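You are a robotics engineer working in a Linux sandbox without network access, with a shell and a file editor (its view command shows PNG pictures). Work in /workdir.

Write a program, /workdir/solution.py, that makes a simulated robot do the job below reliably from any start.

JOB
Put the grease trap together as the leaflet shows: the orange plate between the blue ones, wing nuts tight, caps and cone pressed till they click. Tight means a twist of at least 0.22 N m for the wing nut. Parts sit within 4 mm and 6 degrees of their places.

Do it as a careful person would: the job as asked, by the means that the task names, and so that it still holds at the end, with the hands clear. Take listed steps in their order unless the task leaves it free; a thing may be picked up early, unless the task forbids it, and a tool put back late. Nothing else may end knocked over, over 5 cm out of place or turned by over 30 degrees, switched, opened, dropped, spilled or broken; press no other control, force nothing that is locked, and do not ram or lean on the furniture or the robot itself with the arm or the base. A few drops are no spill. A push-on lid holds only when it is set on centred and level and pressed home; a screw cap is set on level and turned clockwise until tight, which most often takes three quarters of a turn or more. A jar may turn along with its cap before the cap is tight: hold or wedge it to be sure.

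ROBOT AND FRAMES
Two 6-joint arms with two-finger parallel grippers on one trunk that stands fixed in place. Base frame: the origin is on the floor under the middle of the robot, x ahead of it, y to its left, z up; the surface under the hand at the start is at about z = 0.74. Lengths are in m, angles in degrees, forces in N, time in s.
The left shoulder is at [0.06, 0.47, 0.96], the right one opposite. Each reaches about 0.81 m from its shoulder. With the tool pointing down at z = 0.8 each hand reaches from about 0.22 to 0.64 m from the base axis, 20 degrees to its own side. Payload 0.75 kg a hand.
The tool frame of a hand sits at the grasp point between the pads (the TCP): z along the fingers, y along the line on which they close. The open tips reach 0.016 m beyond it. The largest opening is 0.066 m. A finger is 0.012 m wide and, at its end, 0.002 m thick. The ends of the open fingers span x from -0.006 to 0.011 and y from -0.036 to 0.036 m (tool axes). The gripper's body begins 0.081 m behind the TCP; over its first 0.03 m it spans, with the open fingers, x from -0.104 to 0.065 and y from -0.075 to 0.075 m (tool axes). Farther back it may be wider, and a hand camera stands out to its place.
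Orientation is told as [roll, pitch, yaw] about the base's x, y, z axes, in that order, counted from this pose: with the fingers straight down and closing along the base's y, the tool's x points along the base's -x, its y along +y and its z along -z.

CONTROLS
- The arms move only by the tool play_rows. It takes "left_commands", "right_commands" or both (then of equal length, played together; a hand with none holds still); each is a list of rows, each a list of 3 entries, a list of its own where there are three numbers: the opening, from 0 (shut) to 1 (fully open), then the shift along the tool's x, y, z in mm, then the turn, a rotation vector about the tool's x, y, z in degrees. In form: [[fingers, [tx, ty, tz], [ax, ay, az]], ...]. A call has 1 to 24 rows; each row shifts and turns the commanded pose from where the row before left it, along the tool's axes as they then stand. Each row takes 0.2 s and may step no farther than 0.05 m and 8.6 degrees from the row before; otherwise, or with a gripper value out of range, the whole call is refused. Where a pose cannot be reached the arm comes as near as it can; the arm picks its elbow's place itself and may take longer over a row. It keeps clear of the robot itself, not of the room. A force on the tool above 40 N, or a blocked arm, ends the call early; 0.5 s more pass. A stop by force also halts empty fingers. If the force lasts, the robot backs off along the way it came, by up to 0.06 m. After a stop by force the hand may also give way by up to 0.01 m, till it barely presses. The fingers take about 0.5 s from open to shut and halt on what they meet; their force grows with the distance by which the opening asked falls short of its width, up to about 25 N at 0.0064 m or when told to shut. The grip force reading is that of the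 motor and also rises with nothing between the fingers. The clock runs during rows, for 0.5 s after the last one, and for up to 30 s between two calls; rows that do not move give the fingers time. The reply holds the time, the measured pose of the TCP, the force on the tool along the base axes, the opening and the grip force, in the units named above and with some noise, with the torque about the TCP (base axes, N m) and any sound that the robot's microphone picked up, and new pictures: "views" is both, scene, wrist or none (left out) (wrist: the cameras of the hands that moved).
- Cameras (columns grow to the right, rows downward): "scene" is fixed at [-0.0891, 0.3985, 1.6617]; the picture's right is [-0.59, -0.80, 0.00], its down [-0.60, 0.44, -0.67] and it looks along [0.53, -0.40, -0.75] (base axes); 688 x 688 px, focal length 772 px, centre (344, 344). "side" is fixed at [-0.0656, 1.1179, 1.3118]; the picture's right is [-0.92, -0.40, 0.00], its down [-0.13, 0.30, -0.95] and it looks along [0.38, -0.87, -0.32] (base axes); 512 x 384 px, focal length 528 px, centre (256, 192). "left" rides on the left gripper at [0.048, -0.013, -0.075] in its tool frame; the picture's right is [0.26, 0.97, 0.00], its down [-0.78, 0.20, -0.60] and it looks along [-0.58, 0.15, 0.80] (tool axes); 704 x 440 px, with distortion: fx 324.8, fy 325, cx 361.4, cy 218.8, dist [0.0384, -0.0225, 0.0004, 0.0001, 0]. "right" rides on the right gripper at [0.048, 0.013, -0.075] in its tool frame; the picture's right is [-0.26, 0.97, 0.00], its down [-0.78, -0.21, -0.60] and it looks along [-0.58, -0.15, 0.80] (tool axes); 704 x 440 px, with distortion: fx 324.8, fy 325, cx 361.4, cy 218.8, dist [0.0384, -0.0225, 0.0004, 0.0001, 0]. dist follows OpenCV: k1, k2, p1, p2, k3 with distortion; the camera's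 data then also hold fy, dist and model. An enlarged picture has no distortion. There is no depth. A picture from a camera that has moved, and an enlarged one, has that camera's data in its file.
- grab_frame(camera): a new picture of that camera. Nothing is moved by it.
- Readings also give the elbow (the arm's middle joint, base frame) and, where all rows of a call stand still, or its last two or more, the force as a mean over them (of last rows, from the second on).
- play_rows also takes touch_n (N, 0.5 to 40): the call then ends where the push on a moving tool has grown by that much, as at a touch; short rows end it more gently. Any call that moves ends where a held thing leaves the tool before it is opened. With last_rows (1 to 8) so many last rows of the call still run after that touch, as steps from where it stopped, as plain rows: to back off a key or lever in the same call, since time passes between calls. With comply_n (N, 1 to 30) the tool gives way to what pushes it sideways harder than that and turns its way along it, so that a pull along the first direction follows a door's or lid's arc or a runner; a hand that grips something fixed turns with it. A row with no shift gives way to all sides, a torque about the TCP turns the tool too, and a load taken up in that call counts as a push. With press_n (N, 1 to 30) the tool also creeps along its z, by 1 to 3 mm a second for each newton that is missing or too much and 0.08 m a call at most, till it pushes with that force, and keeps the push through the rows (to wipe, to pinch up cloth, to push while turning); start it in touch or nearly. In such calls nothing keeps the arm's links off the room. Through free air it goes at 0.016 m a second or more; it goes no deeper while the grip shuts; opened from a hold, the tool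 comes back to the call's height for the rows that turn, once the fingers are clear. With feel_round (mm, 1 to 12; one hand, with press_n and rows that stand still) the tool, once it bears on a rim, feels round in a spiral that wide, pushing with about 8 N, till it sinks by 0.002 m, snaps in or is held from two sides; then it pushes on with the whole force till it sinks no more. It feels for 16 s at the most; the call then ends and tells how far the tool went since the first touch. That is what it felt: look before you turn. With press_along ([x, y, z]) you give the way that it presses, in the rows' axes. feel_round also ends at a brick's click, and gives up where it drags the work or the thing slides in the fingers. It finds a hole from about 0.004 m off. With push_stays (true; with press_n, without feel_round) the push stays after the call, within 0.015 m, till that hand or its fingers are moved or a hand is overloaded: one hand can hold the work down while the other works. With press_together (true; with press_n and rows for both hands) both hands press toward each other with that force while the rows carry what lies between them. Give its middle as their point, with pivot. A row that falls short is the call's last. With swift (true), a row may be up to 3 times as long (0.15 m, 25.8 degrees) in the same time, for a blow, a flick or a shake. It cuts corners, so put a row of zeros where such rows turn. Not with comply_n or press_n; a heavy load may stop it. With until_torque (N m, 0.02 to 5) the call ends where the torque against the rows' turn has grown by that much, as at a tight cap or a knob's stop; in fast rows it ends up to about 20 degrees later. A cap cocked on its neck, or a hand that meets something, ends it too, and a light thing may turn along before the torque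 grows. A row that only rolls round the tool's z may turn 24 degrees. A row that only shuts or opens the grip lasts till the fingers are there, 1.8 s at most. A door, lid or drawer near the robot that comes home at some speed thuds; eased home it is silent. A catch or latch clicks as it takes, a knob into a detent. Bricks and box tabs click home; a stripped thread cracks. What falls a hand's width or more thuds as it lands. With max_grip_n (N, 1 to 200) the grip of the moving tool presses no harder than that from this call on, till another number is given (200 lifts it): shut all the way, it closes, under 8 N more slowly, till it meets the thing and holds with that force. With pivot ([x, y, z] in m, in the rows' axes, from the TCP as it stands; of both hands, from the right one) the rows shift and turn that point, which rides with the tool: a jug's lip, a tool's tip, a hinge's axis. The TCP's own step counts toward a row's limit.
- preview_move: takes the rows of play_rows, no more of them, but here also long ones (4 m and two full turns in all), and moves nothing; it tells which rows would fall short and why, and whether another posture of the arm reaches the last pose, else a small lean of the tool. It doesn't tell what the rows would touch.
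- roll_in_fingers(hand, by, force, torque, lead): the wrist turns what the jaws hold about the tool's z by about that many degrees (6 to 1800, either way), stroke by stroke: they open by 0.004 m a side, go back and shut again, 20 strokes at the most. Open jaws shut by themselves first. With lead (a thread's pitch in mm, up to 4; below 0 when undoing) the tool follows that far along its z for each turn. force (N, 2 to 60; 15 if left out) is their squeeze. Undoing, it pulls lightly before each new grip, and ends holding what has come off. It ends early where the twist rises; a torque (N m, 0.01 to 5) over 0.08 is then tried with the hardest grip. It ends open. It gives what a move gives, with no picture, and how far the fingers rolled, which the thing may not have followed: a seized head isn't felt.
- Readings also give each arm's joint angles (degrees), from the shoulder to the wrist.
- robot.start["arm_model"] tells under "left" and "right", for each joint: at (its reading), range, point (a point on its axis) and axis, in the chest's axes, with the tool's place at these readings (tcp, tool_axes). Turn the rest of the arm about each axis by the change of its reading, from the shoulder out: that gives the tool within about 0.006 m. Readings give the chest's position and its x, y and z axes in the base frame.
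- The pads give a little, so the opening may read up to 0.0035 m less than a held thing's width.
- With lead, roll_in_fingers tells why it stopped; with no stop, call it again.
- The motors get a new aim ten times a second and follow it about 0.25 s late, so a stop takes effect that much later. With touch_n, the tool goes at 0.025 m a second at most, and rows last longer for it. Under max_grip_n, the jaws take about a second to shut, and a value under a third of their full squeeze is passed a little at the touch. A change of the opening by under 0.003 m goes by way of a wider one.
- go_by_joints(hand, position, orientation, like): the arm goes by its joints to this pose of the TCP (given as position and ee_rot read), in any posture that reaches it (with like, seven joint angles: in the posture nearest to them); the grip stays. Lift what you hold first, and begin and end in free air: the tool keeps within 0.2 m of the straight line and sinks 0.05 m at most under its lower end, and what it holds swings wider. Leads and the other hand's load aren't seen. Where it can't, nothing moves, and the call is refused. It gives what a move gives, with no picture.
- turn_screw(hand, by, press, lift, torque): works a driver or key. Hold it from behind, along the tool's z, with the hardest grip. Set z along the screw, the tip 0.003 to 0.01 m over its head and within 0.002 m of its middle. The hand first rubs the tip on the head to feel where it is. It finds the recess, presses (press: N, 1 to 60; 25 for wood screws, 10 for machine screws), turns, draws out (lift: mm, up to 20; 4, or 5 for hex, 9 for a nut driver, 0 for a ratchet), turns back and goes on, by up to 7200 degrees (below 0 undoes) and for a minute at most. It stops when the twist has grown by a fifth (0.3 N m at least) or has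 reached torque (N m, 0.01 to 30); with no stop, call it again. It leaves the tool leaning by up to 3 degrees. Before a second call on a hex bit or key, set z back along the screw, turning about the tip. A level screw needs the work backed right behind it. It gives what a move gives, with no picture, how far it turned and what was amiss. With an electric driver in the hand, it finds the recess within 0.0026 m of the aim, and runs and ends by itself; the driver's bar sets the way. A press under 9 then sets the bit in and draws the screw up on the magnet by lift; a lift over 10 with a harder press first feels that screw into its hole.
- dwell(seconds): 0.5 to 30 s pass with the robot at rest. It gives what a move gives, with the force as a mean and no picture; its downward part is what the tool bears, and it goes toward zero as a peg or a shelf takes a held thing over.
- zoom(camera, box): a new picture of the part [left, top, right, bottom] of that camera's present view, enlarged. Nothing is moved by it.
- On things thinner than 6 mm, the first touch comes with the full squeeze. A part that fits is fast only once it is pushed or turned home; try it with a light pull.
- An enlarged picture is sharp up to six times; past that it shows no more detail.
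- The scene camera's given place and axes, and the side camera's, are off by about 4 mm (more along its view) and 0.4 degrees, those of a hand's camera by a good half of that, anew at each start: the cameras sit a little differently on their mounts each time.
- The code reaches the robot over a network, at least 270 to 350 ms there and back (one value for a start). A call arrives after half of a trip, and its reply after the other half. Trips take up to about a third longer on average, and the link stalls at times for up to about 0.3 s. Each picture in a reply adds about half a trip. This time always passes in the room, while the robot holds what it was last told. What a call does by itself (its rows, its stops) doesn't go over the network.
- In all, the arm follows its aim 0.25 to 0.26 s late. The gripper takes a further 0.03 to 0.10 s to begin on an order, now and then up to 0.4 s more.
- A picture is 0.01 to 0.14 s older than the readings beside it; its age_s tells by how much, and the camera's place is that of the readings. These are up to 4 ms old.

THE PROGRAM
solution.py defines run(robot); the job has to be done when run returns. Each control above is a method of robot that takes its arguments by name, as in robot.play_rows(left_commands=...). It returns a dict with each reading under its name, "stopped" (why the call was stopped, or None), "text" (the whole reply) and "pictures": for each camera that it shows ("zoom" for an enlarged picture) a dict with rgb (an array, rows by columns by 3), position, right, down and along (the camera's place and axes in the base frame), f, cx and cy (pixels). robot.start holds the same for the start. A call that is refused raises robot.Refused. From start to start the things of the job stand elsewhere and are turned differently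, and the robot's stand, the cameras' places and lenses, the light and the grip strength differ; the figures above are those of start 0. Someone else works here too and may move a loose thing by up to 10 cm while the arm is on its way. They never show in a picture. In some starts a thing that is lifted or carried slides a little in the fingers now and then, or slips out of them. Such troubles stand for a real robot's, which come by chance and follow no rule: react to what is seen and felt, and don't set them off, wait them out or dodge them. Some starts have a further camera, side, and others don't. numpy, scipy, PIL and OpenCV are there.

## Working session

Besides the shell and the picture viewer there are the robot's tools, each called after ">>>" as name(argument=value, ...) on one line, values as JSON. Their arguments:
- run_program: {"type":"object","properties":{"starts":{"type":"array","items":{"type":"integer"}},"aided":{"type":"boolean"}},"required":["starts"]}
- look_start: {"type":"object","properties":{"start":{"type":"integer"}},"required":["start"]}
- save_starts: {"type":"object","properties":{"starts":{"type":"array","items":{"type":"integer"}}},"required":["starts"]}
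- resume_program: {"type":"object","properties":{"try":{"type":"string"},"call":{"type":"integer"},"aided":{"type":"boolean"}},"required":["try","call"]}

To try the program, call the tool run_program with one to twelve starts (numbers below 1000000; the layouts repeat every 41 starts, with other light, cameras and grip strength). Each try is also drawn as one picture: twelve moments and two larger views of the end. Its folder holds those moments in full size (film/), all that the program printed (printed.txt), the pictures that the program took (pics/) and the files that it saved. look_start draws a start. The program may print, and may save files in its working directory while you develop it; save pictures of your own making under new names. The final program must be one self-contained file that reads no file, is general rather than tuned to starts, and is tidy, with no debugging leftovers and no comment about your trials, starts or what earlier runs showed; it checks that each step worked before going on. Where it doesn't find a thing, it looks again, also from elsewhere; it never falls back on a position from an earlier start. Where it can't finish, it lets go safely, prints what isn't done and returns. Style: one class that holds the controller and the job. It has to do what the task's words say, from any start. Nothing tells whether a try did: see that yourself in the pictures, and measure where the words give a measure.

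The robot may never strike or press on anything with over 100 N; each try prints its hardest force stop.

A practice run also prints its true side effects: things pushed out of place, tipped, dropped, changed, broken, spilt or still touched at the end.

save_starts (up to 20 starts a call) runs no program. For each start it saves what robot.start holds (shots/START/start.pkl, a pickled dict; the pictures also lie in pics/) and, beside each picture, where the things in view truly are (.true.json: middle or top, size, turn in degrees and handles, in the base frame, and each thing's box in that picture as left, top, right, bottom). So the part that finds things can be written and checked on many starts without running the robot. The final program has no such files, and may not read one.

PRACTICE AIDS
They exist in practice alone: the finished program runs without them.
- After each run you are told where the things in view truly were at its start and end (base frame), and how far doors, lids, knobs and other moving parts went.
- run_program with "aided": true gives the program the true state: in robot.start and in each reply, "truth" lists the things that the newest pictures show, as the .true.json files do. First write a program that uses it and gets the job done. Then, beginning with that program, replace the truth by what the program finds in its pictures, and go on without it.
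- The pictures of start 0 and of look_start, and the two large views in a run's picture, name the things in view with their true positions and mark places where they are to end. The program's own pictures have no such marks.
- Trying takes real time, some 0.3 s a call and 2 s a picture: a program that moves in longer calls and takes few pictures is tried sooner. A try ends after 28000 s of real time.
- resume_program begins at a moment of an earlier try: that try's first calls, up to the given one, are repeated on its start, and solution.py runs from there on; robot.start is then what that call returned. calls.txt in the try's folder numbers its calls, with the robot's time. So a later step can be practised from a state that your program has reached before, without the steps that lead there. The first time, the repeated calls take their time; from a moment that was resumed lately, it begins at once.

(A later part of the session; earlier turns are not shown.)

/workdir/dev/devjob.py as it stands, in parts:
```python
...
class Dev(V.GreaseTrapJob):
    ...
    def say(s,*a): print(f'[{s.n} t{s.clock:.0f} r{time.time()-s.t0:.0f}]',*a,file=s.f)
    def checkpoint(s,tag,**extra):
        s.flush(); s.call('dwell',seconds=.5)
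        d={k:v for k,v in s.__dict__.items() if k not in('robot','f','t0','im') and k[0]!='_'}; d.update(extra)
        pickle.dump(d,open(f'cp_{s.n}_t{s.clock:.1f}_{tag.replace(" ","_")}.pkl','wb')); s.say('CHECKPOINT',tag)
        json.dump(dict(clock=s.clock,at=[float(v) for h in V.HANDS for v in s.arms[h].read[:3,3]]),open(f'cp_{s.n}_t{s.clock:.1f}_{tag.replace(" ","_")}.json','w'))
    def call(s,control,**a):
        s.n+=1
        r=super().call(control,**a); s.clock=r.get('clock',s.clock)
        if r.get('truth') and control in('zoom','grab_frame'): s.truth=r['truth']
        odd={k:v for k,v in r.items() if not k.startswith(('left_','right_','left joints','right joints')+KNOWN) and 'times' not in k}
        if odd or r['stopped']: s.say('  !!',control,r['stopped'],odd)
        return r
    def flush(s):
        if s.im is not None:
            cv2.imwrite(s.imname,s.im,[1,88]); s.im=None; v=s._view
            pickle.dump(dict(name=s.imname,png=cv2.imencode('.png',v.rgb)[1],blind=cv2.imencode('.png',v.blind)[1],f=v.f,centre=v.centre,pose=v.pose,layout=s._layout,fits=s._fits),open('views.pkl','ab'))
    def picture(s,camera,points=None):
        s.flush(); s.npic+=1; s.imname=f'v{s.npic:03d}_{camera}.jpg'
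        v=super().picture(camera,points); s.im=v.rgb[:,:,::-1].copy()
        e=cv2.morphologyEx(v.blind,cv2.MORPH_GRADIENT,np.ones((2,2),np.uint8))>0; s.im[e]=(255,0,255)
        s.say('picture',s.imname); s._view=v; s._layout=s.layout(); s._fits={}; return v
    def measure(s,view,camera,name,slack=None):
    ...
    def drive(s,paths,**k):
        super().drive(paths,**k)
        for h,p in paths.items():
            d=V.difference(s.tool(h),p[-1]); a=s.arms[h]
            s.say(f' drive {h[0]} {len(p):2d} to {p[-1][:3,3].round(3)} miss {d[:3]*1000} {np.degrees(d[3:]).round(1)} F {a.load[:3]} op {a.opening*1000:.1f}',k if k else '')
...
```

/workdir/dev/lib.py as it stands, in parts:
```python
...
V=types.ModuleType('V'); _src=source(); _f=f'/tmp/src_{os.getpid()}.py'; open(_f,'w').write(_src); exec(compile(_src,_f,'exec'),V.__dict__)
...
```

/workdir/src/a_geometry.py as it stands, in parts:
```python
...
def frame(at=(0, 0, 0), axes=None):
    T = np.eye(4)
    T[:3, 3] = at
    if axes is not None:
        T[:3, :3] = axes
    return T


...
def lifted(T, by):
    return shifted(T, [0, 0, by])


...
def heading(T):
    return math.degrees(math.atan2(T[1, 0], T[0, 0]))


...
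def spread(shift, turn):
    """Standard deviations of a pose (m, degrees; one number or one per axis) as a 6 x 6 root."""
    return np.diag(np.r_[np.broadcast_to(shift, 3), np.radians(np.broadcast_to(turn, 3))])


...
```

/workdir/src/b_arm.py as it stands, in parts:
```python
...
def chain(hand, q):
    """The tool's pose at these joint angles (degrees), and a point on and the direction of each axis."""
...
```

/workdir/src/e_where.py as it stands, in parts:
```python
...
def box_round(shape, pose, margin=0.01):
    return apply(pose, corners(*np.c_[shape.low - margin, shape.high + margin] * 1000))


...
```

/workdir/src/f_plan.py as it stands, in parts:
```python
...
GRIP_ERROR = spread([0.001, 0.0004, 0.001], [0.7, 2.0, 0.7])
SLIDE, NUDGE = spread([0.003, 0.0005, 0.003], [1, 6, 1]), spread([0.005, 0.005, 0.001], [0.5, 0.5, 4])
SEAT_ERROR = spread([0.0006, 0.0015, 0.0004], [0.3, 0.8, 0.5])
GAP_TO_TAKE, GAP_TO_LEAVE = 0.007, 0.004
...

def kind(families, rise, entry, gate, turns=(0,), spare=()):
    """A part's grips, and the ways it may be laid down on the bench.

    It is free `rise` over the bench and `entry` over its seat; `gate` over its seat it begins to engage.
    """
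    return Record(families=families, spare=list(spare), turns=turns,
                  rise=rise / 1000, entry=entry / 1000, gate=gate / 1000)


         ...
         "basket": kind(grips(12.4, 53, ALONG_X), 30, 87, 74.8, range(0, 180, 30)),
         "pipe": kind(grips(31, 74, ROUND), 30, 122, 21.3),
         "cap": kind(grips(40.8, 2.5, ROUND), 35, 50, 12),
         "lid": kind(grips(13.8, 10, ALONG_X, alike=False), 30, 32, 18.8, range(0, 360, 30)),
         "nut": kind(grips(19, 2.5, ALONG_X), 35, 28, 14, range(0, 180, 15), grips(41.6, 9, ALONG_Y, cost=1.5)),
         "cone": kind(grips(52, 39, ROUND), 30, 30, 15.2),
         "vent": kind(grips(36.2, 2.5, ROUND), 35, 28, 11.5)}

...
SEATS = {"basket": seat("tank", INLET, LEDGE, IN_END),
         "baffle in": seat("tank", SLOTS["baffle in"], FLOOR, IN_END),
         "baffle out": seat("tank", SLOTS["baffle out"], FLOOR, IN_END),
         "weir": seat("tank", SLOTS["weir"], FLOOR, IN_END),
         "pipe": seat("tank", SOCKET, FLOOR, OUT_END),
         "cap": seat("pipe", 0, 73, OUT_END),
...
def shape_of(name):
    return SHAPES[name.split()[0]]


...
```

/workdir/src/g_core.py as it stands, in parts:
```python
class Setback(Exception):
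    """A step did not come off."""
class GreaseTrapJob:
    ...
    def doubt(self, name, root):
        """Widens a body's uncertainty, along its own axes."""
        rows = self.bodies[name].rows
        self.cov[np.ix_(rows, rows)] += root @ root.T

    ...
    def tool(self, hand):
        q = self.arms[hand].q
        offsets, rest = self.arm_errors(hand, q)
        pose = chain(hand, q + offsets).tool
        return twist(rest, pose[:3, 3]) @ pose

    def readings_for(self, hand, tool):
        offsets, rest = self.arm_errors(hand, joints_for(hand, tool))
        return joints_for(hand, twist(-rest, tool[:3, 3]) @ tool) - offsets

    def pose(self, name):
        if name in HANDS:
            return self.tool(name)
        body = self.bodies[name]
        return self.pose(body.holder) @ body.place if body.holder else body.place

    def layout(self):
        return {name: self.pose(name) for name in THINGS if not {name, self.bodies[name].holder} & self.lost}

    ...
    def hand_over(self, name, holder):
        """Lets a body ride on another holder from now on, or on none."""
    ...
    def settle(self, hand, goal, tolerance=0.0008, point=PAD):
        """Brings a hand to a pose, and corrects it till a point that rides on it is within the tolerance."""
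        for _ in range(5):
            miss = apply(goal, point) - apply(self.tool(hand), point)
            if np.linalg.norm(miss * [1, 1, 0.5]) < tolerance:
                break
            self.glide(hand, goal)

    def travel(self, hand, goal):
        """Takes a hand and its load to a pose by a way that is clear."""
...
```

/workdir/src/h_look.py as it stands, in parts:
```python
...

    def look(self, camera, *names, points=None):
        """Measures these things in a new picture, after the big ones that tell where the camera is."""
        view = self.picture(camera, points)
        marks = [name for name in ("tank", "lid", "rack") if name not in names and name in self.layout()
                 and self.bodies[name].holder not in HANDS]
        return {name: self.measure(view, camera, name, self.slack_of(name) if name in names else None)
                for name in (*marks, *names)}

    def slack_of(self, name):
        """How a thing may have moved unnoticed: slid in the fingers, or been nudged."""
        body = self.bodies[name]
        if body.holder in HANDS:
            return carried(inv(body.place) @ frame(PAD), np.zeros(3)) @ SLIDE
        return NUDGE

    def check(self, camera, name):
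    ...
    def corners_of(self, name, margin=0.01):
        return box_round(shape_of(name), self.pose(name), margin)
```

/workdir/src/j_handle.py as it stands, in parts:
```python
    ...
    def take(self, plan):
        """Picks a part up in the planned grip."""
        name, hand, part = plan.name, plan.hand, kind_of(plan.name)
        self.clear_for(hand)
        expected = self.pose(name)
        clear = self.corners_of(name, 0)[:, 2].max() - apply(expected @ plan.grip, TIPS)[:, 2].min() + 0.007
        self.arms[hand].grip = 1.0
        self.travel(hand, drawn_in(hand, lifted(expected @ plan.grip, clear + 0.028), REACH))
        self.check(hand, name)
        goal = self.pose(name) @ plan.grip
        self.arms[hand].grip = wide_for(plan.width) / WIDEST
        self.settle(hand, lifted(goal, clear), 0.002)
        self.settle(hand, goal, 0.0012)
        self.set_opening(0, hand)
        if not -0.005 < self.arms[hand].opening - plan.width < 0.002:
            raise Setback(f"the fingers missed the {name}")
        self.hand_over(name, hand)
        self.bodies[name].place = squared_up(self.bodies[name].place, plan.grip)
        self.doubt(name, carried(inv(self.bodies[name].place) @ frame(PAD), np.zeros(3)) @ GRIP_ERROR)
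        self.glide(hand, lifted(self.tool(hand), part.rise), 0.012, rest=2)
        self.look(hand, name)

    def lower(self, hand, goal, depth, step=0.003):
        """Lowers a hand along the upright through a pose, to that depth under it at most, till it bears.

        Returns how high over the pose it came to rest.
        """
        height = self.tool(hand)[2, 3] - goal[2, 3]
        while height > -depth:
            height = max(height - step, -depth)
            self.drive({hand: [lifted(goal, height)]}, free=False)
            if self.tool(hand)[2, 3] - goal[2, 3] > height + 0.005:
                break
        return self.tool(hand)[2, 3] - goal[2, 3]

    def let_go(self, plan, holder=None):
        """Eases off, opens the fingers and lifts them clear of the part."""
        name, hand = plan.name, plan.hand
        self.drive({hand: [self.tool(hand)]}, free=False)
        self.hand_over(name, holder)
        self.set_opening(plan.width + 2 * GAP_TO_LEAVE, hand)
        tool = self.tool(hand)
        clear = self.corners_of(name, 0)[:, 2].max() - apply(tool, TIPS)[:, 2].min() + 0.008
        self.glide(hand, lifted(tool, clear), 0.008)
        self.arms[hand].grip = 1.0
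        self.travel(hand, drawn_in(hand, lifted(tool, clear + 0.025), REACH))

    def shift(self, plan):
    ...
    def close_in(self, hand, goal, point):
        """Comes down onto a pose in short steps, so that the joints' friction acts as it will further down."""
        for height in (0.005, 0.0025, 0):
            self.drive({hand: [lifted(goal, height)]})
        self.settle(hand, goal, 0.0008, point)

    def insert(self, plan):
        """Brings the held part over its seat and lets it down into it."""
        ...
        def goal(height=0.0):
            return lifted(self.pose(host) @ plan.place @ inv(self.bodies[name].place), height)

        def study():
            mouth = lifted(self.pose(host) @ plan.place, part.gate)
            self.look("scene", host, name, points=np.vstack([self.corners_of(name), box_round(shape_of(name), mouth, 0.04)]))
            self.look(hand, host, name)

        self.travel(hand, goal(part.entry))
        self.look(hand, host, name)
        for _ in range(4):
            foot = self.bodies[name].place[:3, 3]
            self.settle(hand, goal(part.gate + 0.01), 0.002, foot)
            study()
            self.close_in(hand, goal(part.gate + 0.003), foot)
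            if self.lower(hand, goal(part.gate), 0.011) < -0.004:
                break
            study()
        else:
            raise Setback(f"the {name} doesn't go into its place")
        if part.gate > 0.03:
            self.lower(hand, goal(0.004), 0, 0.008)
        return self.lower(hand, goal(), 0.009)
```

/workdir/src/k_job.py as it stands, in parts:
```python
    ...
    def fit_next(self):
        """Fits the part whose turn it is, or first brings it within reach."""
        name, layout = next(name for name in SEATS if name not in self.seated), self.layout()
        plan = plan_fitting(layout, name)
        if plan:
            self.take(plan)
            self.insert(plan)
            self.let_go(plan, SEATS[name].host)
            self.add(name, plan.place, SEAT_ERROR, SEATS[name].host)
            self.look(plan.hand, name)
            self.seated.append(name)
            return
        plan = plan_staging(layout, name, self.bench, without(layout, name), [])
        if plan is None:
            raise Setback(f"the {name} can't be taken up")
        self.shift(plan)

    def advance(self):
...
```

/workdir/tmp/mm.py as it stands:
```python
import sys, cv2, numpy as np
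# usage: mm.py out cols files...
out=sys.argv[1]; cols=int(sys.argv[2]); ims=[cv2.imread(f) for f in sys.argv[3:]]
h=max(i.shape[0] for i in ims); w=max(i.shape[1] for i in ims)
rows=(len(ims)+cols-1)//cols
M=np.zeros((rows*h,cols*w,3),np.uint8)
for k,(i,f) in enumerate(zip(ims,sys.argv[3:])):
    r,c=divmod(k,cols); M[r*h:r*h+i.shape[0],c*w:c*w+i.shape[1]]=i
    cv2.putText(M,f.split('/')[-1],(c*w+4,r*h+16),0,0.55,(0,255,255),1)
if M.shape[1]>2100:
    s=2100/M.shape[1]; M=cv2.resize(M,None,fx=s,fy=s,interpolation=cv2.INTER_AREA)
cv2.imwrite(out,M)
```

```bash
cd /workdir && python tmp/mm.py tmp/m.png 3 runs/023_start1/v049_left.jpg runs/023_start1/v050_scene.jpg runs/023_start1/v052_left.jpg runs/023_start1/v067_right.jpg runs/023_start1/v070_scene.jpg runs/023_start1/v071_right.jpg
```

```text
(no output)
```

View /workdir/tmp/m.png

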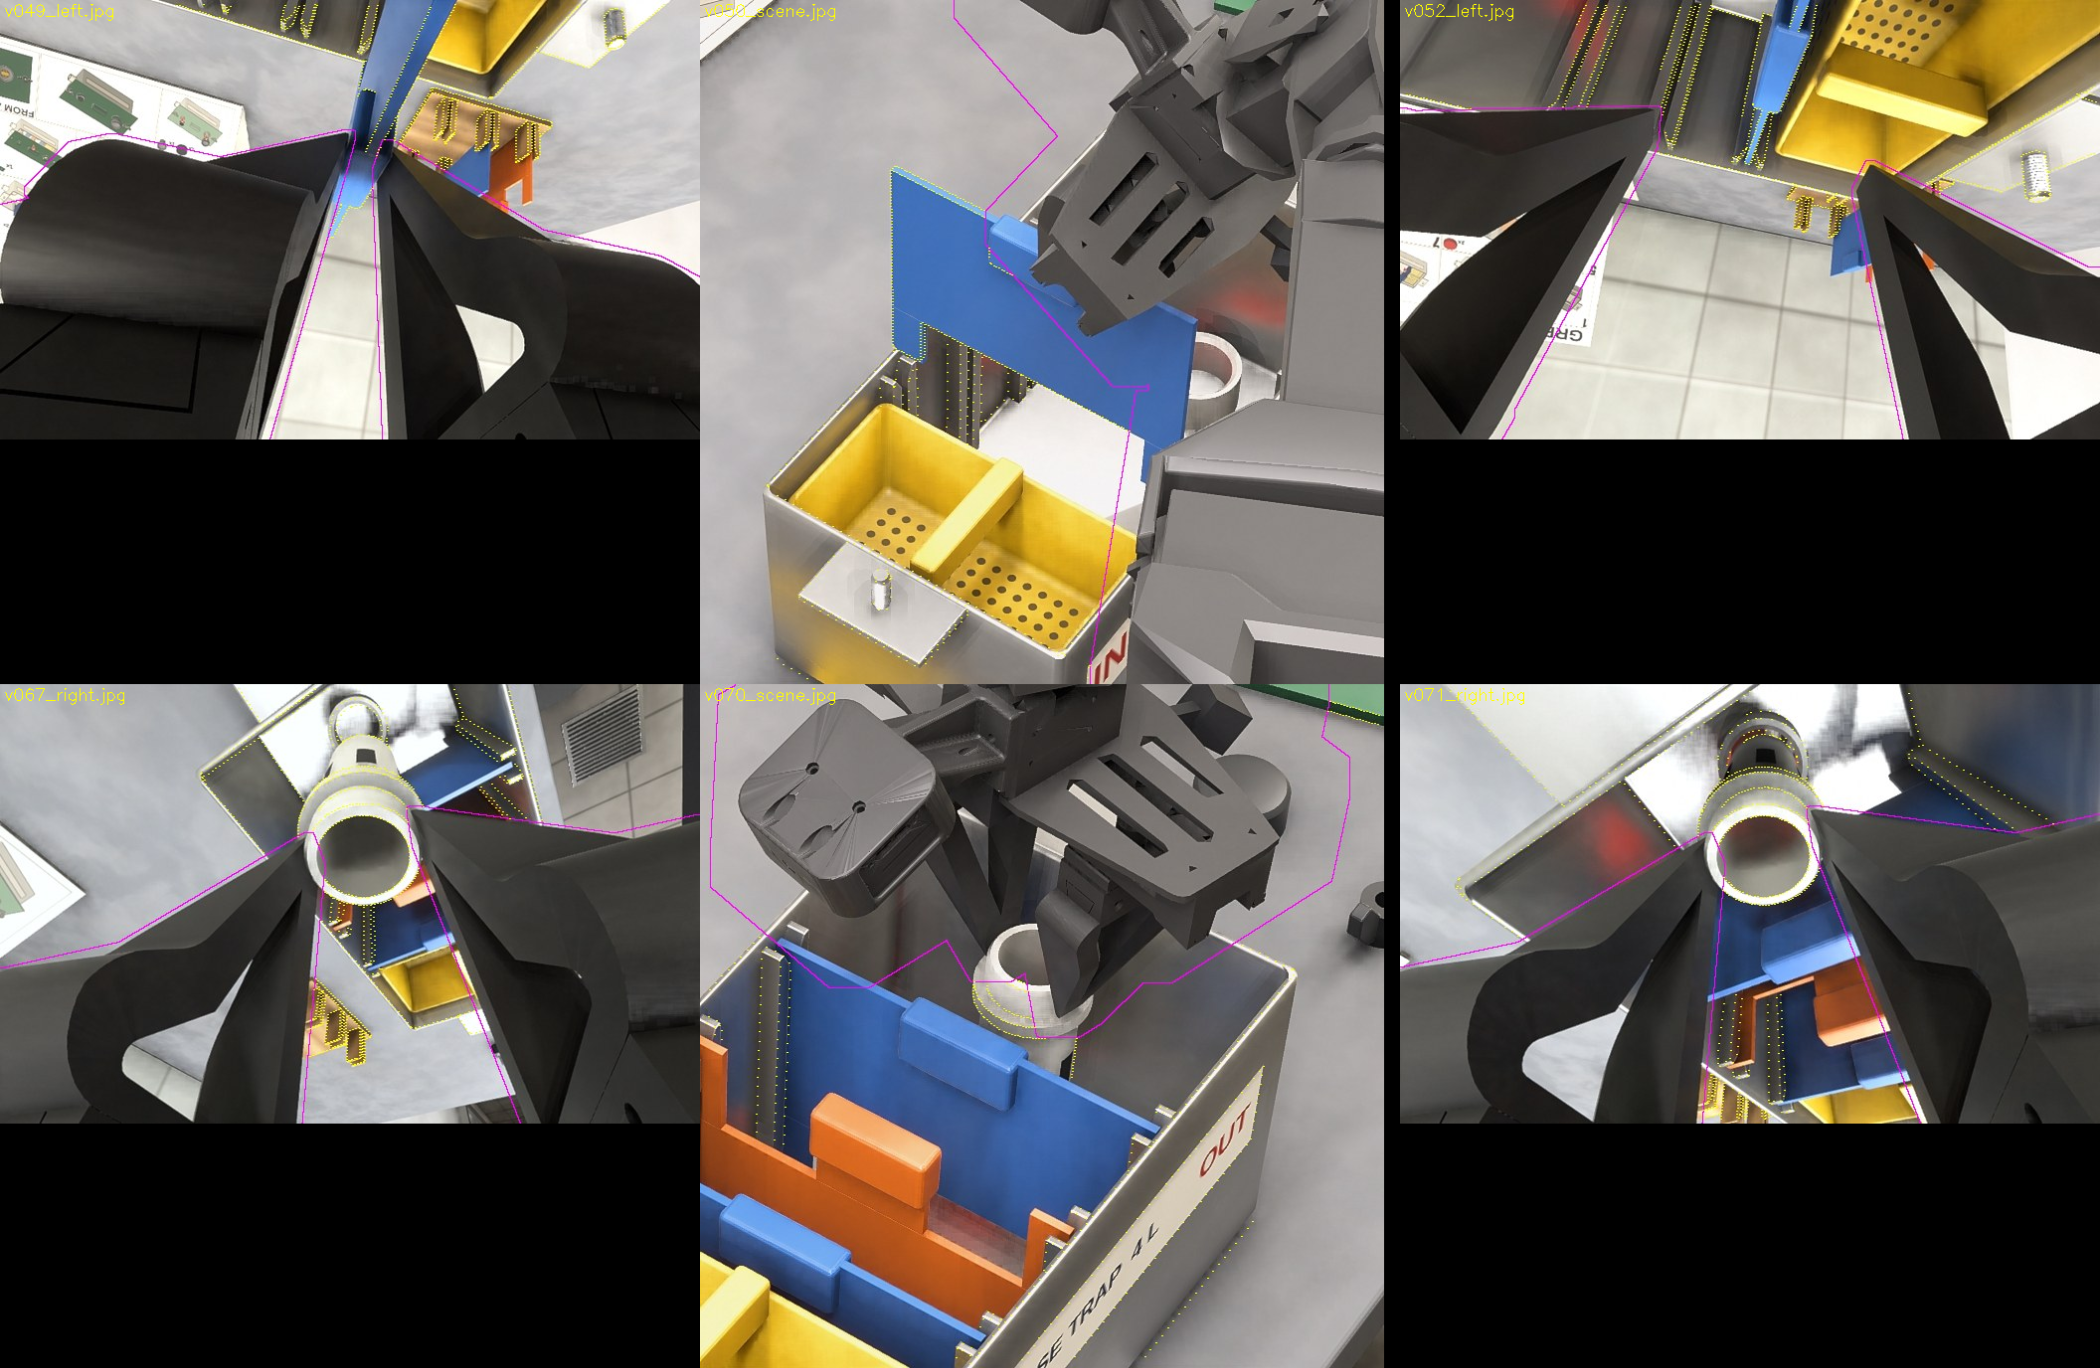

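```bash
cd /workdir && cp solution.py dev/sol_main.py && cat > solution.py <<'E'
import numpy as np
def show(r):
    print(r['clock'],r['stopped'],r['right_position'],r['right_ee_rot'],r['right_wrist_force'],r['right_opening'],{k:v for k,v in r.items() if not k.startswith(('left','right','text','pictures','truth','chest','clock','stopped'))})
def run(robot):
    show(robot.start)
    r=robot.play_rows(right_commands=[[0,[0,0,0],[0,0,0]]]*4,press_n=10,feel_round=4); show(r); print(r['text'])
    r=robot.dwell(seconds=1); show(r)
    r=robot.play_rows(right_commands=[[0,[0,0,0],[0,0,0]]]*2); show(r)
    r=robot.go_by_joints(hand='right',position=r['right_position'],orientation=r['right_ee_rot']); show(r); print(r['text'])
    r=robot.play_rows(right_commands=[[0,[0,0,0],[0,0,0]]]*2); show(r)
    r=robot.zoom(camera='right',box=[0,0,704,440]); print([t for t in r['truth'] if t['name'] in('standpipe','grease trap tank')])
E
```

```text
(no output)
```

>>> resume_program(try="023_start1", call=374, aided=true)

```text
start 1: the program ran to its end; ended at 761 s after 6 calls; force stops 0; side effects: trap pipe is still touched; picture: runs/024_start1/film.png
truly, at the start (base frame, m): baffle plate middle [0.657, 0.241, 0.801], turned -90.0 degrees; weir plate middle [0.657, 0.296, 0.801], turned -90.0 degrees; baffle plate middle [0.657, 0.186, 0.801], turned -90.0 degrees; scrap basket middle [0.437, 0.202, 0.774], turned 120.0 degrees; standpipe middle [0.386, 0.011, 0.782], turned 63.0 degrees; trap lid middle [0.474, -0.497, 0.756], turned 102.0 degrees; pipe cap middle [0.391, -0.068, 0.748], turned 117.0 degrees; wing nut middle [0.325, -0.075, 0.752], turned 171.0 degrees; wing nut middle [0.332, -0.25, 0.752], turned -97.0 degrees; inlet cone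 middle [0.385, -0.154, 0.768], turned 98.0 degrees; vent cap middle [0.402, -0.27, 0.749], turned -143.0 degrees; grease trap tank middle [0.535, -0.05, 0.808], turned -90.0 degrees
truly, at the end (base frame, m): baffle plate middle [0.378, -0.028, 0.801], turned -90.0 degrees; weir plate middle [0.378, 0.022, 0.801], turned -90.0 degrees; baffle plate middle [0.378, 0.071, 0.801], turned -90.0 degrees; scrap basket middle [0.379, 0.12, 0.818], turned 90.0 degrees; standpipe middle [0.377, -0.07, 0.791], turned 81.0 degrees; trap lid middle [0.474, -0.497, 0.756], turned 102.0 degrees; pipe cap middle [0.477, -0.265, 0.748], turned -98.0 degrees; wing nut middle [0.418, 0.452, 0.752], turned 89.0 degrees; wing nut middle [0.332, -0.25, 0.752], turned -97.0 degrees; inlet cone middle [0.36, -0.606, 0.768], turned 43.0 degrees; vent cap middle [0.402, -0.27, 0.749], turned -143.0 degrees; grease trap tank middle [0.377, 0.027, 0.808], turned -90.0 degrees; slotted drying block middle [0.657, 0.237, 0.767], turned -89.0 degrees
se is now the measured one [0.3749, -0.0618, 0.8387] [-1.2, -3.2, 72.3] [4.6, 6.2, 5.2] 0.0306 {'the right tool went since the first touch': [0.0, 0.0014, -0.0194]}
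clock: 754.8
left_position: [0.0804, 0.6785, 0.9623]
left_ee_rot: [0.1, -3.0, 80.5]
left_wrist_force: [0.6, 0.3, -1.5]
left_mean force: [0.35, 1.15, -0.46]
left_torque: [0.0, 0.03, 0.01]
left_opening: 0.0658
left_grasp_force: 0.1
left_joint angles: [-84.5, -27.7, 0.0, 135.4, 0.1, 69.3, -4.1]
left_elbow: [0.053, 0.3831, 1.2546]
right_position: [0.3749, -0.0618, 0.8387]
right_ee_rot: [-1.2, -3.2, 72.3]
right_wrist_force: [4.6, 6.2, 5.2]
right_mean force: [-0.18, -0.38, 7.17]
right_torque: [-0.25, 0.28, 0.0]
right_opening: 0.0306
right_grasp_force: 20.8
right_joint angles: [52.4, 37.6, 0.0, 76.6, 0.0, 62.4, -19.9]
right_elbow: [0.201, -0.286, 1.1604]
right joints allow a turn about the tool's z of: [190.0, -150.0]
the right tool went since the first touch: [0.0, 0.0014, -0.0194]
chest position: [0.0001, -0.0001, 0.96]
chest axes: [[1.0, 0.0, 0.0001], [0.0, 1.0, 0.0], [-0.0001, 0.0, 1.0]]
stopped in row 4 (right hand): it sank and bears again, or is held from two sides; the commanded pose is now the measured one
756.6 None [0.3749, -0.0619, 0.8387] [-1.2, -3.3, 72.3] [3.1, 5.2, 3.5] 0.0306 {}
758.0 None [0.3749, -0.0619, 0.8387] [-1.2, -3.3, 72.3] [3.6, 4.4, 4.0] 0.0306 {}
759.1 None [0.3748, -0.0619, 0.8386] [-1.2, -3.3, 72.3] [0.1, -0.9, 6.6] 0.0306 {}
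clock: 759.1
left_position: [0.0804, 0.6784, 0.9623]
left_ee_rot: [0.1, -3.0, 80.5]
left_wrist_force: [0.0, 0.8, 0.1]
left_torque: [0.02, 0.01, 0.02]
left_opening: 0.0658
left_grasp_force: 0.0
left_joint angles: [-84.5, -27.7, 0.0, 135.4, 0.1, 69.3, -4.1]
left_elbow: [0.053, 0.3831, 1.2546]
right_position: [0.3748, -0.0619, 0.8386]
right_ee_rot: [-1.2, -3.3, 72.3]
right_wrist_force: [0.1, -0.9, 6.6]
right_torque: [0.02, 0.02, -0.01]
right_opening: 0.0306
right_grasp_force: 21.1
right_joint angles: [52.3, 37.6, 0.0, 76.7, 0.0, 62.2, -19.9]
right_elbow: [0.201, -0.286, 1.1604]
chest position: [0.0001, -0.0001, 0.96]
chest axes: [[1.0, 0.0, 0.0001], [0.0, 1.0, 0.0], [-0.0001, 0.0, 1.0]]
760.3 None [0.3748, -0.062, 0.8386] [-1.2, -3.3, 72.3] [0.0, -1.5, 8.9] 0.0306 {}
[{'name': 'standpipe', 'centre': [0.377, -0.07, 0.791], 'size': [0.039, 0.039, 0.085], 'yaw': 81.0, 'tilt': 2, 'foot_top_z': [0.748, 0.834]}, {'name': 'grease trap tank', 'centre': [0.377, 0.027, 0.808], 'size': [0.336, 0.15, 0.137], 'yaw': -90.0, 'tilt': 0, 'foot_top_z': [0.74, 0.877]}]
```

```bash
cd /workdir
python - <<'E'
s=open('src/j_handle.py').read()
old=s[s.index("    def lower(self"):s.index("    def let_go")]
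new='''    def lower(self, hand, goal, depth, step=0.003):
        """Lowers a hand along the upright through a pose, to that depth under it at most, till it bears.

        Returns how high over the pose it came to rest.
        """
        height = aim = self.tool(hand)[2, 3] - goal[2, 3]
        while aim > -depth:
            before, aim = height, max(aim - step, -depth)
            self.drive({hand: [lifted(goal, aim)]}, free=False)
            height = self.tool(hand)[2, 3] - goal[2, 3]
            if height > aim + 0.008 or (before - height < 0.5 * step and self.arms[hand].load[2] > 6.5):
                break
        return height

    def press(self, hand, force, feel):
        """Presses straight down, feeling so many mm round for the way in; tells whether something clicked."""
        arm = self.arms[hand]
        below = chain(hand, self.readings_for(hand, lifted(self.tool(hand), -0.02))).tool
        way = (inv(arm.read) @ below)[:3, 3]
        reply = self.call("play_rows", **{hand + "_commands": [[arm.grip, [0, 0, 0], [0, 0, 0]]] * 4}, press_n=force,
                          feel_round=feel, press_along=(way / np.linalg.norm(way)).tolist())
        arm.aim, arm.adrift = arm.read, True
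        return "click" in reply["text"]

'''
s=s.replace(old,new)
old=s[s.index("        def study():"):]
new='''        def study():
            mouth = lifted(self.pose(host) @ plan.place, part.gate)
            points = np.vstack([self.corners_of(name), box_round(shape_of(name), mouth, 0.04)])
            for camera in ("scene", hand):
                self.look(camera, *dict.fromkeys(("tank", host, name)), marks=(), points=None if camera == hand else points)

        self.travel(hand, goal(part.entry))
        self.look(hand, host, name)
        for _ in range(4):
            foot = self.bodies[name].place[:3, 3]
            self.settle(hand, goal(part.gate + 0.01), 0.002, foot)
            study()
            self.close_in(hand, goal(part.gate + 0.003), foot)
            if part.press:
                for force in (8, 12, 16, 20, 25, 30):
                    clicked = self.press(hand, force, 4)
                    self.say("PRESS", force, clicked, (self.tool(hand)[:3, 3] - goal()[:3, 3]) * 1000, self.arms[hand].load)
                    if clicked:
                        break
                return (self.tool(hand)[2, 3] - goal()[2, 3])
            if self.lower(hand, goal(part.gate), 0.011) < -0.004:
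                break
            study()
        else:
            raise Setback(f"the {name} doesn't go into its place")
        if part.gate > 0.03:
            self.lower(hand, goal(0.004), 0, 0.01)
        return self.lower(hand, goal(), 0.009)
'''
s=s.replace(old,new)
s=s.replace('''        self.hand_over(name, hand)
        self.bodies[name].place = squared''','''        stand = self.bodies[name].holder
        self.hand_over(name, hand)
        if stand:
            self.doubt(stand, JOLT)
        self.bodies[name].place = squared''')
open('src/j_handle.py','w').write(s)
s=open('src/h_look.py').read()
old=s[s.index("    def look(self"):s.index("    def slack_of")]
new='''    def look(self, camera, *names, points=None, marks=("tank", "lid", "rack")):
        """Measures these things in a new picture, after the big ones that tell where the camera is."""
        view = self.picture(camera, points)
        marks = [name for name in marks if name not in names and name in self.layout()
                 and self.bodies[name].holder not in HANDS]
        return {name: self.measure(view, camera, name, self.slack_of(name) if name in names else None)
                for name in (*marks, *names)}

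'''
s=s.replace(old,new)
s=s.replace("        return NUDGE\n","        return MISFIT if body.holder else NUDGE\n")
open('src/h_look.py','w').write(s)
s=open('src/f_plan.py').read()
s=s.replace('''SLIDE, NUDGE = spread([0.003, 0.0005, 0.003], [1, 6, 1]), spread([0.005, 0.005, 0.001], [0.5, 0.5, 4])
''','''SLIDE, MISFIT = spread([0.003, 0.0005, 0.003], [1, 6, 1]), spread([0.003, 0.003, 0.005], 3)
JOLT, NUDGE = spread([0.002, 0.002, 0], [0, 0, 1]), spread([0.005, 0.005, 0], [0, 0, 4])
''')
s=s.replace("def kind(families, rise, entry, gate, turns=(0,), spare=()):","def kind(families, rise, entry, gate, turns=(0,), spare=(), press=0):")
s=s.replace("spare=list(spare), turns=turns,","spare=list(spare), turns=turns, press=press,")
s=s.replace("30, 122, 21.3)","30, 122, 21.3, press=8)").replace("35, 50, 12)","35, 50, 12, press=8)").replace("30, 30, 15.2)","30, 30, 15.2, press=8)").replace("35, 28, 11.5)","35, 28, 11.5, press=8)")
open('src/f_plan.py','w').write(s)
s=open('src/k_job.py').read()
s=s.replace('''            self.add(name, plan.place, SEAT_ERROR, SEATS[name].host)
''','''            self.add(name, plan.place, SEAT_ERROR, SEATS[name].host)
            self.doubt("tank", JOLT / 2)
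''')
open('src/k_job.py','w').write(s)
s=open('dev/devjob.py').read()
s=s.replace("if odd or r['stopped']: s.say(","odd={k:v for k,v in odd.items() if 'joints allow' not in k}\n        if odd or r['stopped']: s.say(")
open('dev/devjob.py','w').write(s)
E
cat > solution.py <<'E'
import sys; sys.path.insert(0,'/workdir/dev')
from devjob import *
def run(robot):
    J=Dev(robot)
    try:
        J.doubt('rack',V.NUDGE); P=J.pose('tank'); J.add('tank',V.frame([*P[:2,3],V.BENCH],V.rz(V.heading(P))),V.spread([.002,.002,.0003],[.05,.05,1]))
        for h in V.HANDS: r=J.arms[h].rows; J.cov[r,r]*=3
        J.bodies['pipe'].place=V.SEATS['pipe'].places[0]; J.doubt('pipe',V.spread(.0005,2))
        bad=0
        while len(J.seated)<7 and bad<3:
            try:
                n=len(J.seated); J.advance()
                if len(J.seated)>n: J.checkpoint(J.seated[-1])
            except V.Setback as e:
                J.say('SETBACK',e); bad+=1
                if not J.lost: break
    finally: J.flush()
E
```

```text
(no output)
```

>>> resume_program(try="023_start1", call=418, aided=true)

```text
start 1: the program ran to its end; ended at 957 s after 34 calls; force stops 0; side effects: trap lid is still touched; picture: runs/025_start1/film.png
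truly, at the start (base frame, m): baffle plate middle [0.657, 0.241, 0.801], turned -90.0 degrees; weir plate middle [0.657, 0.296, 0.801], turned -90.0 degrees; baffle plate middle [0.657, 0.186, 0.801], turned -90.0 degrees; scrap basket middle [0.437, 0.202, 0.774], turned 120.0 degrees; standpipe middle [0.386, 0.011, 0.782], turned 63.0 degrees; trap lid middle [0.474, -0.497, 0.756], turned 102.0 degrees; pipe cap middle [0.391, -0.068, 0.748], turned 117.0 degrees; wing nut middle [0.325, -0.075, 0.752], turned 171.0 degrees; wing nut middle [0.332, -0.25, 0.752], turned -97.0 degrees; inlet cone middle [0.385, -0.154, 0.768], turned 98.0 degrees; vent cap middle [0.402, -0.27, 0.749], turned -143.0 degrees; grease trap tank middle [0.535, -0.05, 0.808], turned -90.0 degrees
truly, at the end (base frame, m): baffle plate middle [0.378, -0.028, 0.801], turned -90.0 degrees; weir plate middle [0.378, 0.022, 0.801], turned -90.0 degrees; baffle plate middle [0.378, 0.071, 0.801], turned -90.0 degrees; scrap basket middle [0.379, 0.12, 0.818], turned 90.0 degrees; standpipe middle [0.376, -0.071, 0.79], turned 83.0 degrees; trap lid middle [0.474, -0.497, 0.756], turned 102.0 degrees; pipe cap middle [0.376, -0.071, 0.83], turned -53.0 degrees; wing nut middle [0.418, 0.452, 0.752], turned 89.0 degrees; wing nut middle [0.332, -0.25, 0.752], turned -97.0 degrees; inlet cone middle [0.36, -0.606, 0.768], turned 43.0 degrees; vent cap middle [0.402, -0.27, 0.749], turned -143.0 degrees; grease trap leaflet middle [0.799, -0.296, 0.873], turned -93.0 degrees
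resuming /workdir/runs/023_start1/cp_418_t813.4_pipe.pkl
```

```bash
cd /workdir && cut -c1-230 runs/025_start1/log.txt
```

```text
[418 t813 r0] TAKE cap right tilt 0 cost 0.4
[419 t817 r7]  drive r 22 to [ 0.49 -0.27  0.81] miss [ 2.57 -0.7   1.24] [ 0.6 -0.1  0. ] F [1.8 0.2 2.9] op 65.8 {'rest': 2}
[420 t817 r9] picture v079_right.jpg
[420 t817 r9]    lid        ok  m0.81 n176 s0 step [0.54 0.63 0.57] [ 0.05 -0.09  0.07] | est-true [ 8.83 -5.7   0.41] yaw -0 lean 0.0/0
[420 t817 r9]    cap        ok  m0.80 n134 s15 step [-1.23 -1.21  0.15] [ 0.52 -0.68  0.46] | est-true [ 8.88 -4.52  0.22] yaw 8 lean 0.0/0
[421 t820 r11]  drive r  3 to [ 0.49 -0.27  0.78] miss [ 1.06 -1.54 -0.27] [-0.1 -0.1 -0.1] F [1.2 0.8 2.6] op 54.7 
[422 t821 r12]  drive r  3 to [ 0.49 -0.27  0.76] miss [-0.39  0.13  0.16] [-0.1 -0.1  0. ] F [0.8 0.2 3.2] op 54.7 
[423 t822 r13]  opening 0 [39.1]
[424 t825 r17]  drive r  5 to [ 0.49 -0.27  0.79] miss [-0.41 -0.51 -0.9 ] [ 0.1 -0.2  0.1] F [ 2.3  1.  -4.9] op 39.1 {'rest': 2}
[425 t825 r19] picture v080_right.jpg
[425 t825 r19]    lid        ok  m0.85 n189 s0 step [ 0.07  0.35 -0.27] [ 0.07  0.04 -0.02] | est-true [ 8.89 -5.57  0.44] yaw -0 lean 0.0/0
[425 t825 r19]    cap        ok  m0.73 n153 s1 step [ 0.05 -0.25 -0.24] [ 0.14  0.98 -0.11] | est-true [ 9.03 -5.25 -1.06] yaw 8 lean 0.7/0
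[425 t825 r19] INSERT cap
[426 t831 r28]  drive r 21 to [ 0.39 -0.07  0.89] miss [-1.71 -0.03  0.25] [-0.2  0.1  0.2] F [1.3 1.5 3.2] op 39.1 {'rest': 2}
[427 t831 r30] picture v081_right.jpg
[427 t831 r30]    tank       ok  m0.69 n214 s10 step [ 2.73 -1.34 -2.83] [-0.01  0.83  0.18] | est-true [ 9.54 -5.15  0.39] yaw -0 lean 0.0/0
[427 t831 r31]    rack       ok  m0.74 n372 s1 step [ 4.26 -0.12 -0.4 ] [-0.05 -0.06  1.08] | est-true [12.6  -1.23  0.18] yaw 0 lean 0.1/0
[427 t831 r31]    pipe       ok  m0.68 n155 s8 step [-0.21 -0.56 -0.97] [-1.52  0.15  0.32] | est-true [ 9.11 -5.49  0.75] yaw 9 lean 1.5/0
[427 t831 r31]    cap        ok  m0.67 n153 s3 step [ 0.12 -0.02  1.18] [-4.28  2.6   0.33] | est-true [ 9.07 -4.05  2.84] yaw 8 lean 4.8/1
[428 t834 r35]  drive r  4 to [ 0.39 -0.07  0.86] miss [ 0.99  0.36 -0.39] [ 0.2  0.2 -0.2] F [0.7 1.8 2.6] op 39.1 
[429 t834 r38] picture v082_scene.jpg
[429 t834 r38]    tank       ok  m0.80 n168 s3 step [-1.16 -0.63  0.15] [-0.05 -0.09 -0.28] | est-true [ 8.35 -5.68  0.56] yaw -0 lean 0.0/0
[429 t834 r38]    pipe       ok  m0.63 n92 s5 step [0.06 0.03 0.42] [0.56 0.26 0.28] | est-true [ 7.91 -5.9   1.19] yaw 9 lean 1.1/0
[429 t834 r38]    cap        ok  m0.75 n61 s25 step [-0.48  1.2  -0.96] [ 1.43 -0.49 -0.29] | est-true [ 8.89 -4.41  1.28] yaw 8 lean 0.0/4
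[430 t834 r41] picture v083_right.jpg
[430 t834 r41]    tank       ok  m0.60 n161 s9 step [0.15 1.35 0.77] [ 0.32 -0.18 -0.08] | est-true [ 8.37 -5.51  0.57] yaw -0 lean 0.0/0
[430 t834 r42]    pipe       ok  m0.59 n132 s2 step [-0.06  0.07 -0.62] [ 0.15 -0.01 -0.1 ] | est-true [ 7.88 -5.82  0.96] yaw 9 lean 1.0/0
[430 t834 r42]    cap        ok  m0.72 n155 s3 step [ 0.05  0.08 -0.01] [-0.45 -0.27 -0.08] | est-true [ 8.57 -4.46  0.52] yaw 8 lean 0.7/4
[431 t838 r45]  drive r  1 to [ 0.39 -0.07  0.86] miss [-0.9  -1.45 -0.86] [-0.4  0.  -0.1] F [-1.2 -1.1 -1.7] op 39.1 
[432 t840 r47]  drive r  1 to [ 0.39 -0.07  0.86] miss [-0.04  0.69  0.84] [ 0.3 -0.1 -0.1] F [-4.  -4.8  1.4] op 39.1 
[433 t841 r48]  drive r  1 to [ 0.39 -0.07  0.85] miss [0.17 0.7  0.03] [ 0.2 -0.  -0. ] F [-0.7 -0.5  2.3] op 39.1 
[434 t844 r52]   !! play_rows stopped in row 4 (right hand): it sank and bears again, or is held from two sides; the commanded pose is now the measured one {'the right tool went since the first touch': [-0.0007, 0.0005, -0.0013], 
[434 t844 r52] PRESS 8 False [0.79 1.6  0.76] [ 4.5   5.1   4.4  -0.31  0.2   0.05]
[435 t861 r80]   !! play_rows None {'the right tool went since the first touch': [-0.0027, -0.0029, -0.0015]}
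[435 t861 r80] PRESS 12 False [-1.29  1.03 -0.45] [ 1.4  -1.    9.1   0.17 -0.1  -0.01]
[436 t878 r105]   !! play_rows None {'the right tool went since the first touch': [0.0003, -0.0009, -0.0009]}
[436 t878 r105] PRESS 16 False [-1.13  0.02 -1.52] [-2.4  -2.7  10.9  -0.23  0.36  0.06]
[437 t896 r133]   !! play_rows None {'the right tool went since the first touch': [0.0005, -0.0008, -0.0008]}
[437 t896 r133] PRESS 20 False [-0.45 -0.75 -2.16] [-2.1  -4.    9.6  -0.1  -0.04  0.01]
[438 t913 r165]   !! play_rows None {'the right tool went since the first touch': [-0.0001, -0.0009, -0.0008]}
[438 t913 r165] PRESS 25 False [-0.54 -1.72 -3.  ] [-3.   -2.2   9.7   0.05  0.24  0.04]
[439 t930 r196]   !! play_rows None {'the right tool went since the first touch': [0.0004, -0.0007, -0.0007]}
[439 t930 r196] PRESS 30 False [-0.09 -2.58 -3.64] [-1.5   1.2  10.2  -0.09  0.34  0.05]
[439 t930 r196] RESTS -0.003641320431833517
[440 t931 r198]  drive r  1 to [ 0.39 -0.08  0.84] miss [-0.39 -0.41  0.33] [-0.2  0.1  0.5] F [2.9 6.6 2. ] op 38.4 {'free': False}
[441 t932 r200]  opening 48.8 [48.5]
[442 t934 r202]  drive r  5 to [ 0.39 -0.08  0.86] miss [ 4.21 -8.   -6.26] [-1.2  0.8  0.5] F [-0.5  1.6 -5.4] op 48.7 
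[444 t937 r206]  drive r  3 to [ 0.39 -0.08  0.89] miss [-0.91  3.4   3.9 ] [ 0.6 -0.4 -0.3] F [ 0.8  0.6 -4.7] op 65.6 {'rest': 2}
[445 t937 r208] picture v084_right.jpg
[445 t937 r208]    tank       ok  m0.65 n266 s2 step [ 0.22  0.51 -0.66] [0.19 0.24 0.15] | est-true [ 8.69 -5.38  0.57] yaw -0 lean 0.0/0
[445 t937 r209]    rack       ok  m0.76 n542 s5 step [-0.58 -1.08  0.78] [-0.01 -0.26 -0.26] | est-true [12.29 -2.45  0.19] yaw -0 lean 0.1/0
[445 t937 r209]    cap        ok  m0.67 n148 s11 step [-0.05  1.77 -1.14] [-1.12 -0.5  -0.35] | est-true [10.12 -3.43 -1.16] yaw 8 lean 2.0/0
[446 t940 r210] CHECKPOINT cap
[446 t940 r210] TAKE lid right tilt 20 cost 1.0
[448 t951 r220]  drive r 33 to [ 0.48 -0.5   0.83] miss [3.4  0.43 4.83] [ 0.1 -0.4  0.5] F [1.2 0.  2.8] op 65.6 {'rest': 2}
[449 t951 r222] picture v085_right.jpg
[449 t951 r222]    lid        ok  m0.69 n312 s6 step [ 0.04 -2.03 -0.95] [-0.72  0.06 -0.4 ] | est-true [ 8.75 -5.29  0.44] yaw -0 lean 0.0/0
[450 t954 r224]  drive r  4 to [ 0.48 -0.5   0.8 ] miss [-0.21 -0.33  0.69] [-0.2 -0.3 -0.3] F [ 0.  -0.7  2.2] op 27.5 
[451 t956 r226]  drive r  4 to [ 0.48 -0.5   0.77] miss [-0.7   0.09 -0.89] [-0.   0.1  0. ] F [-2.5  0.1  4.7] op 27.5 
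[452 t957 r227]  opening 0 [15.9]
[452 t957 r227] SETBACK the fingers missed the lid
```

```bash
cd /workdir && grep -n '!!' runs/025_start1/log.txt | head -1; python tmp/mm.py tmp/m.png 3 runs/025_start1/v080_right.jpg runs/025_start1/v081_right.jpg runs/025_start1/v082_scene.jpg runs/025_start1/v083_right.jpg runs/025_start1/v084_right.jpg runs/025_start1/v085_right.jpg
```

```text
32:[434 t844 r52]   !! play_rows stopped in row 4 (right hand): it sank and bears again, or is held from two sides; the commanded pose is now the measured one {'the right tool went since the first touch': [-0.0007, 0.0005, -0.0013], 'heard': 'snap'}
```

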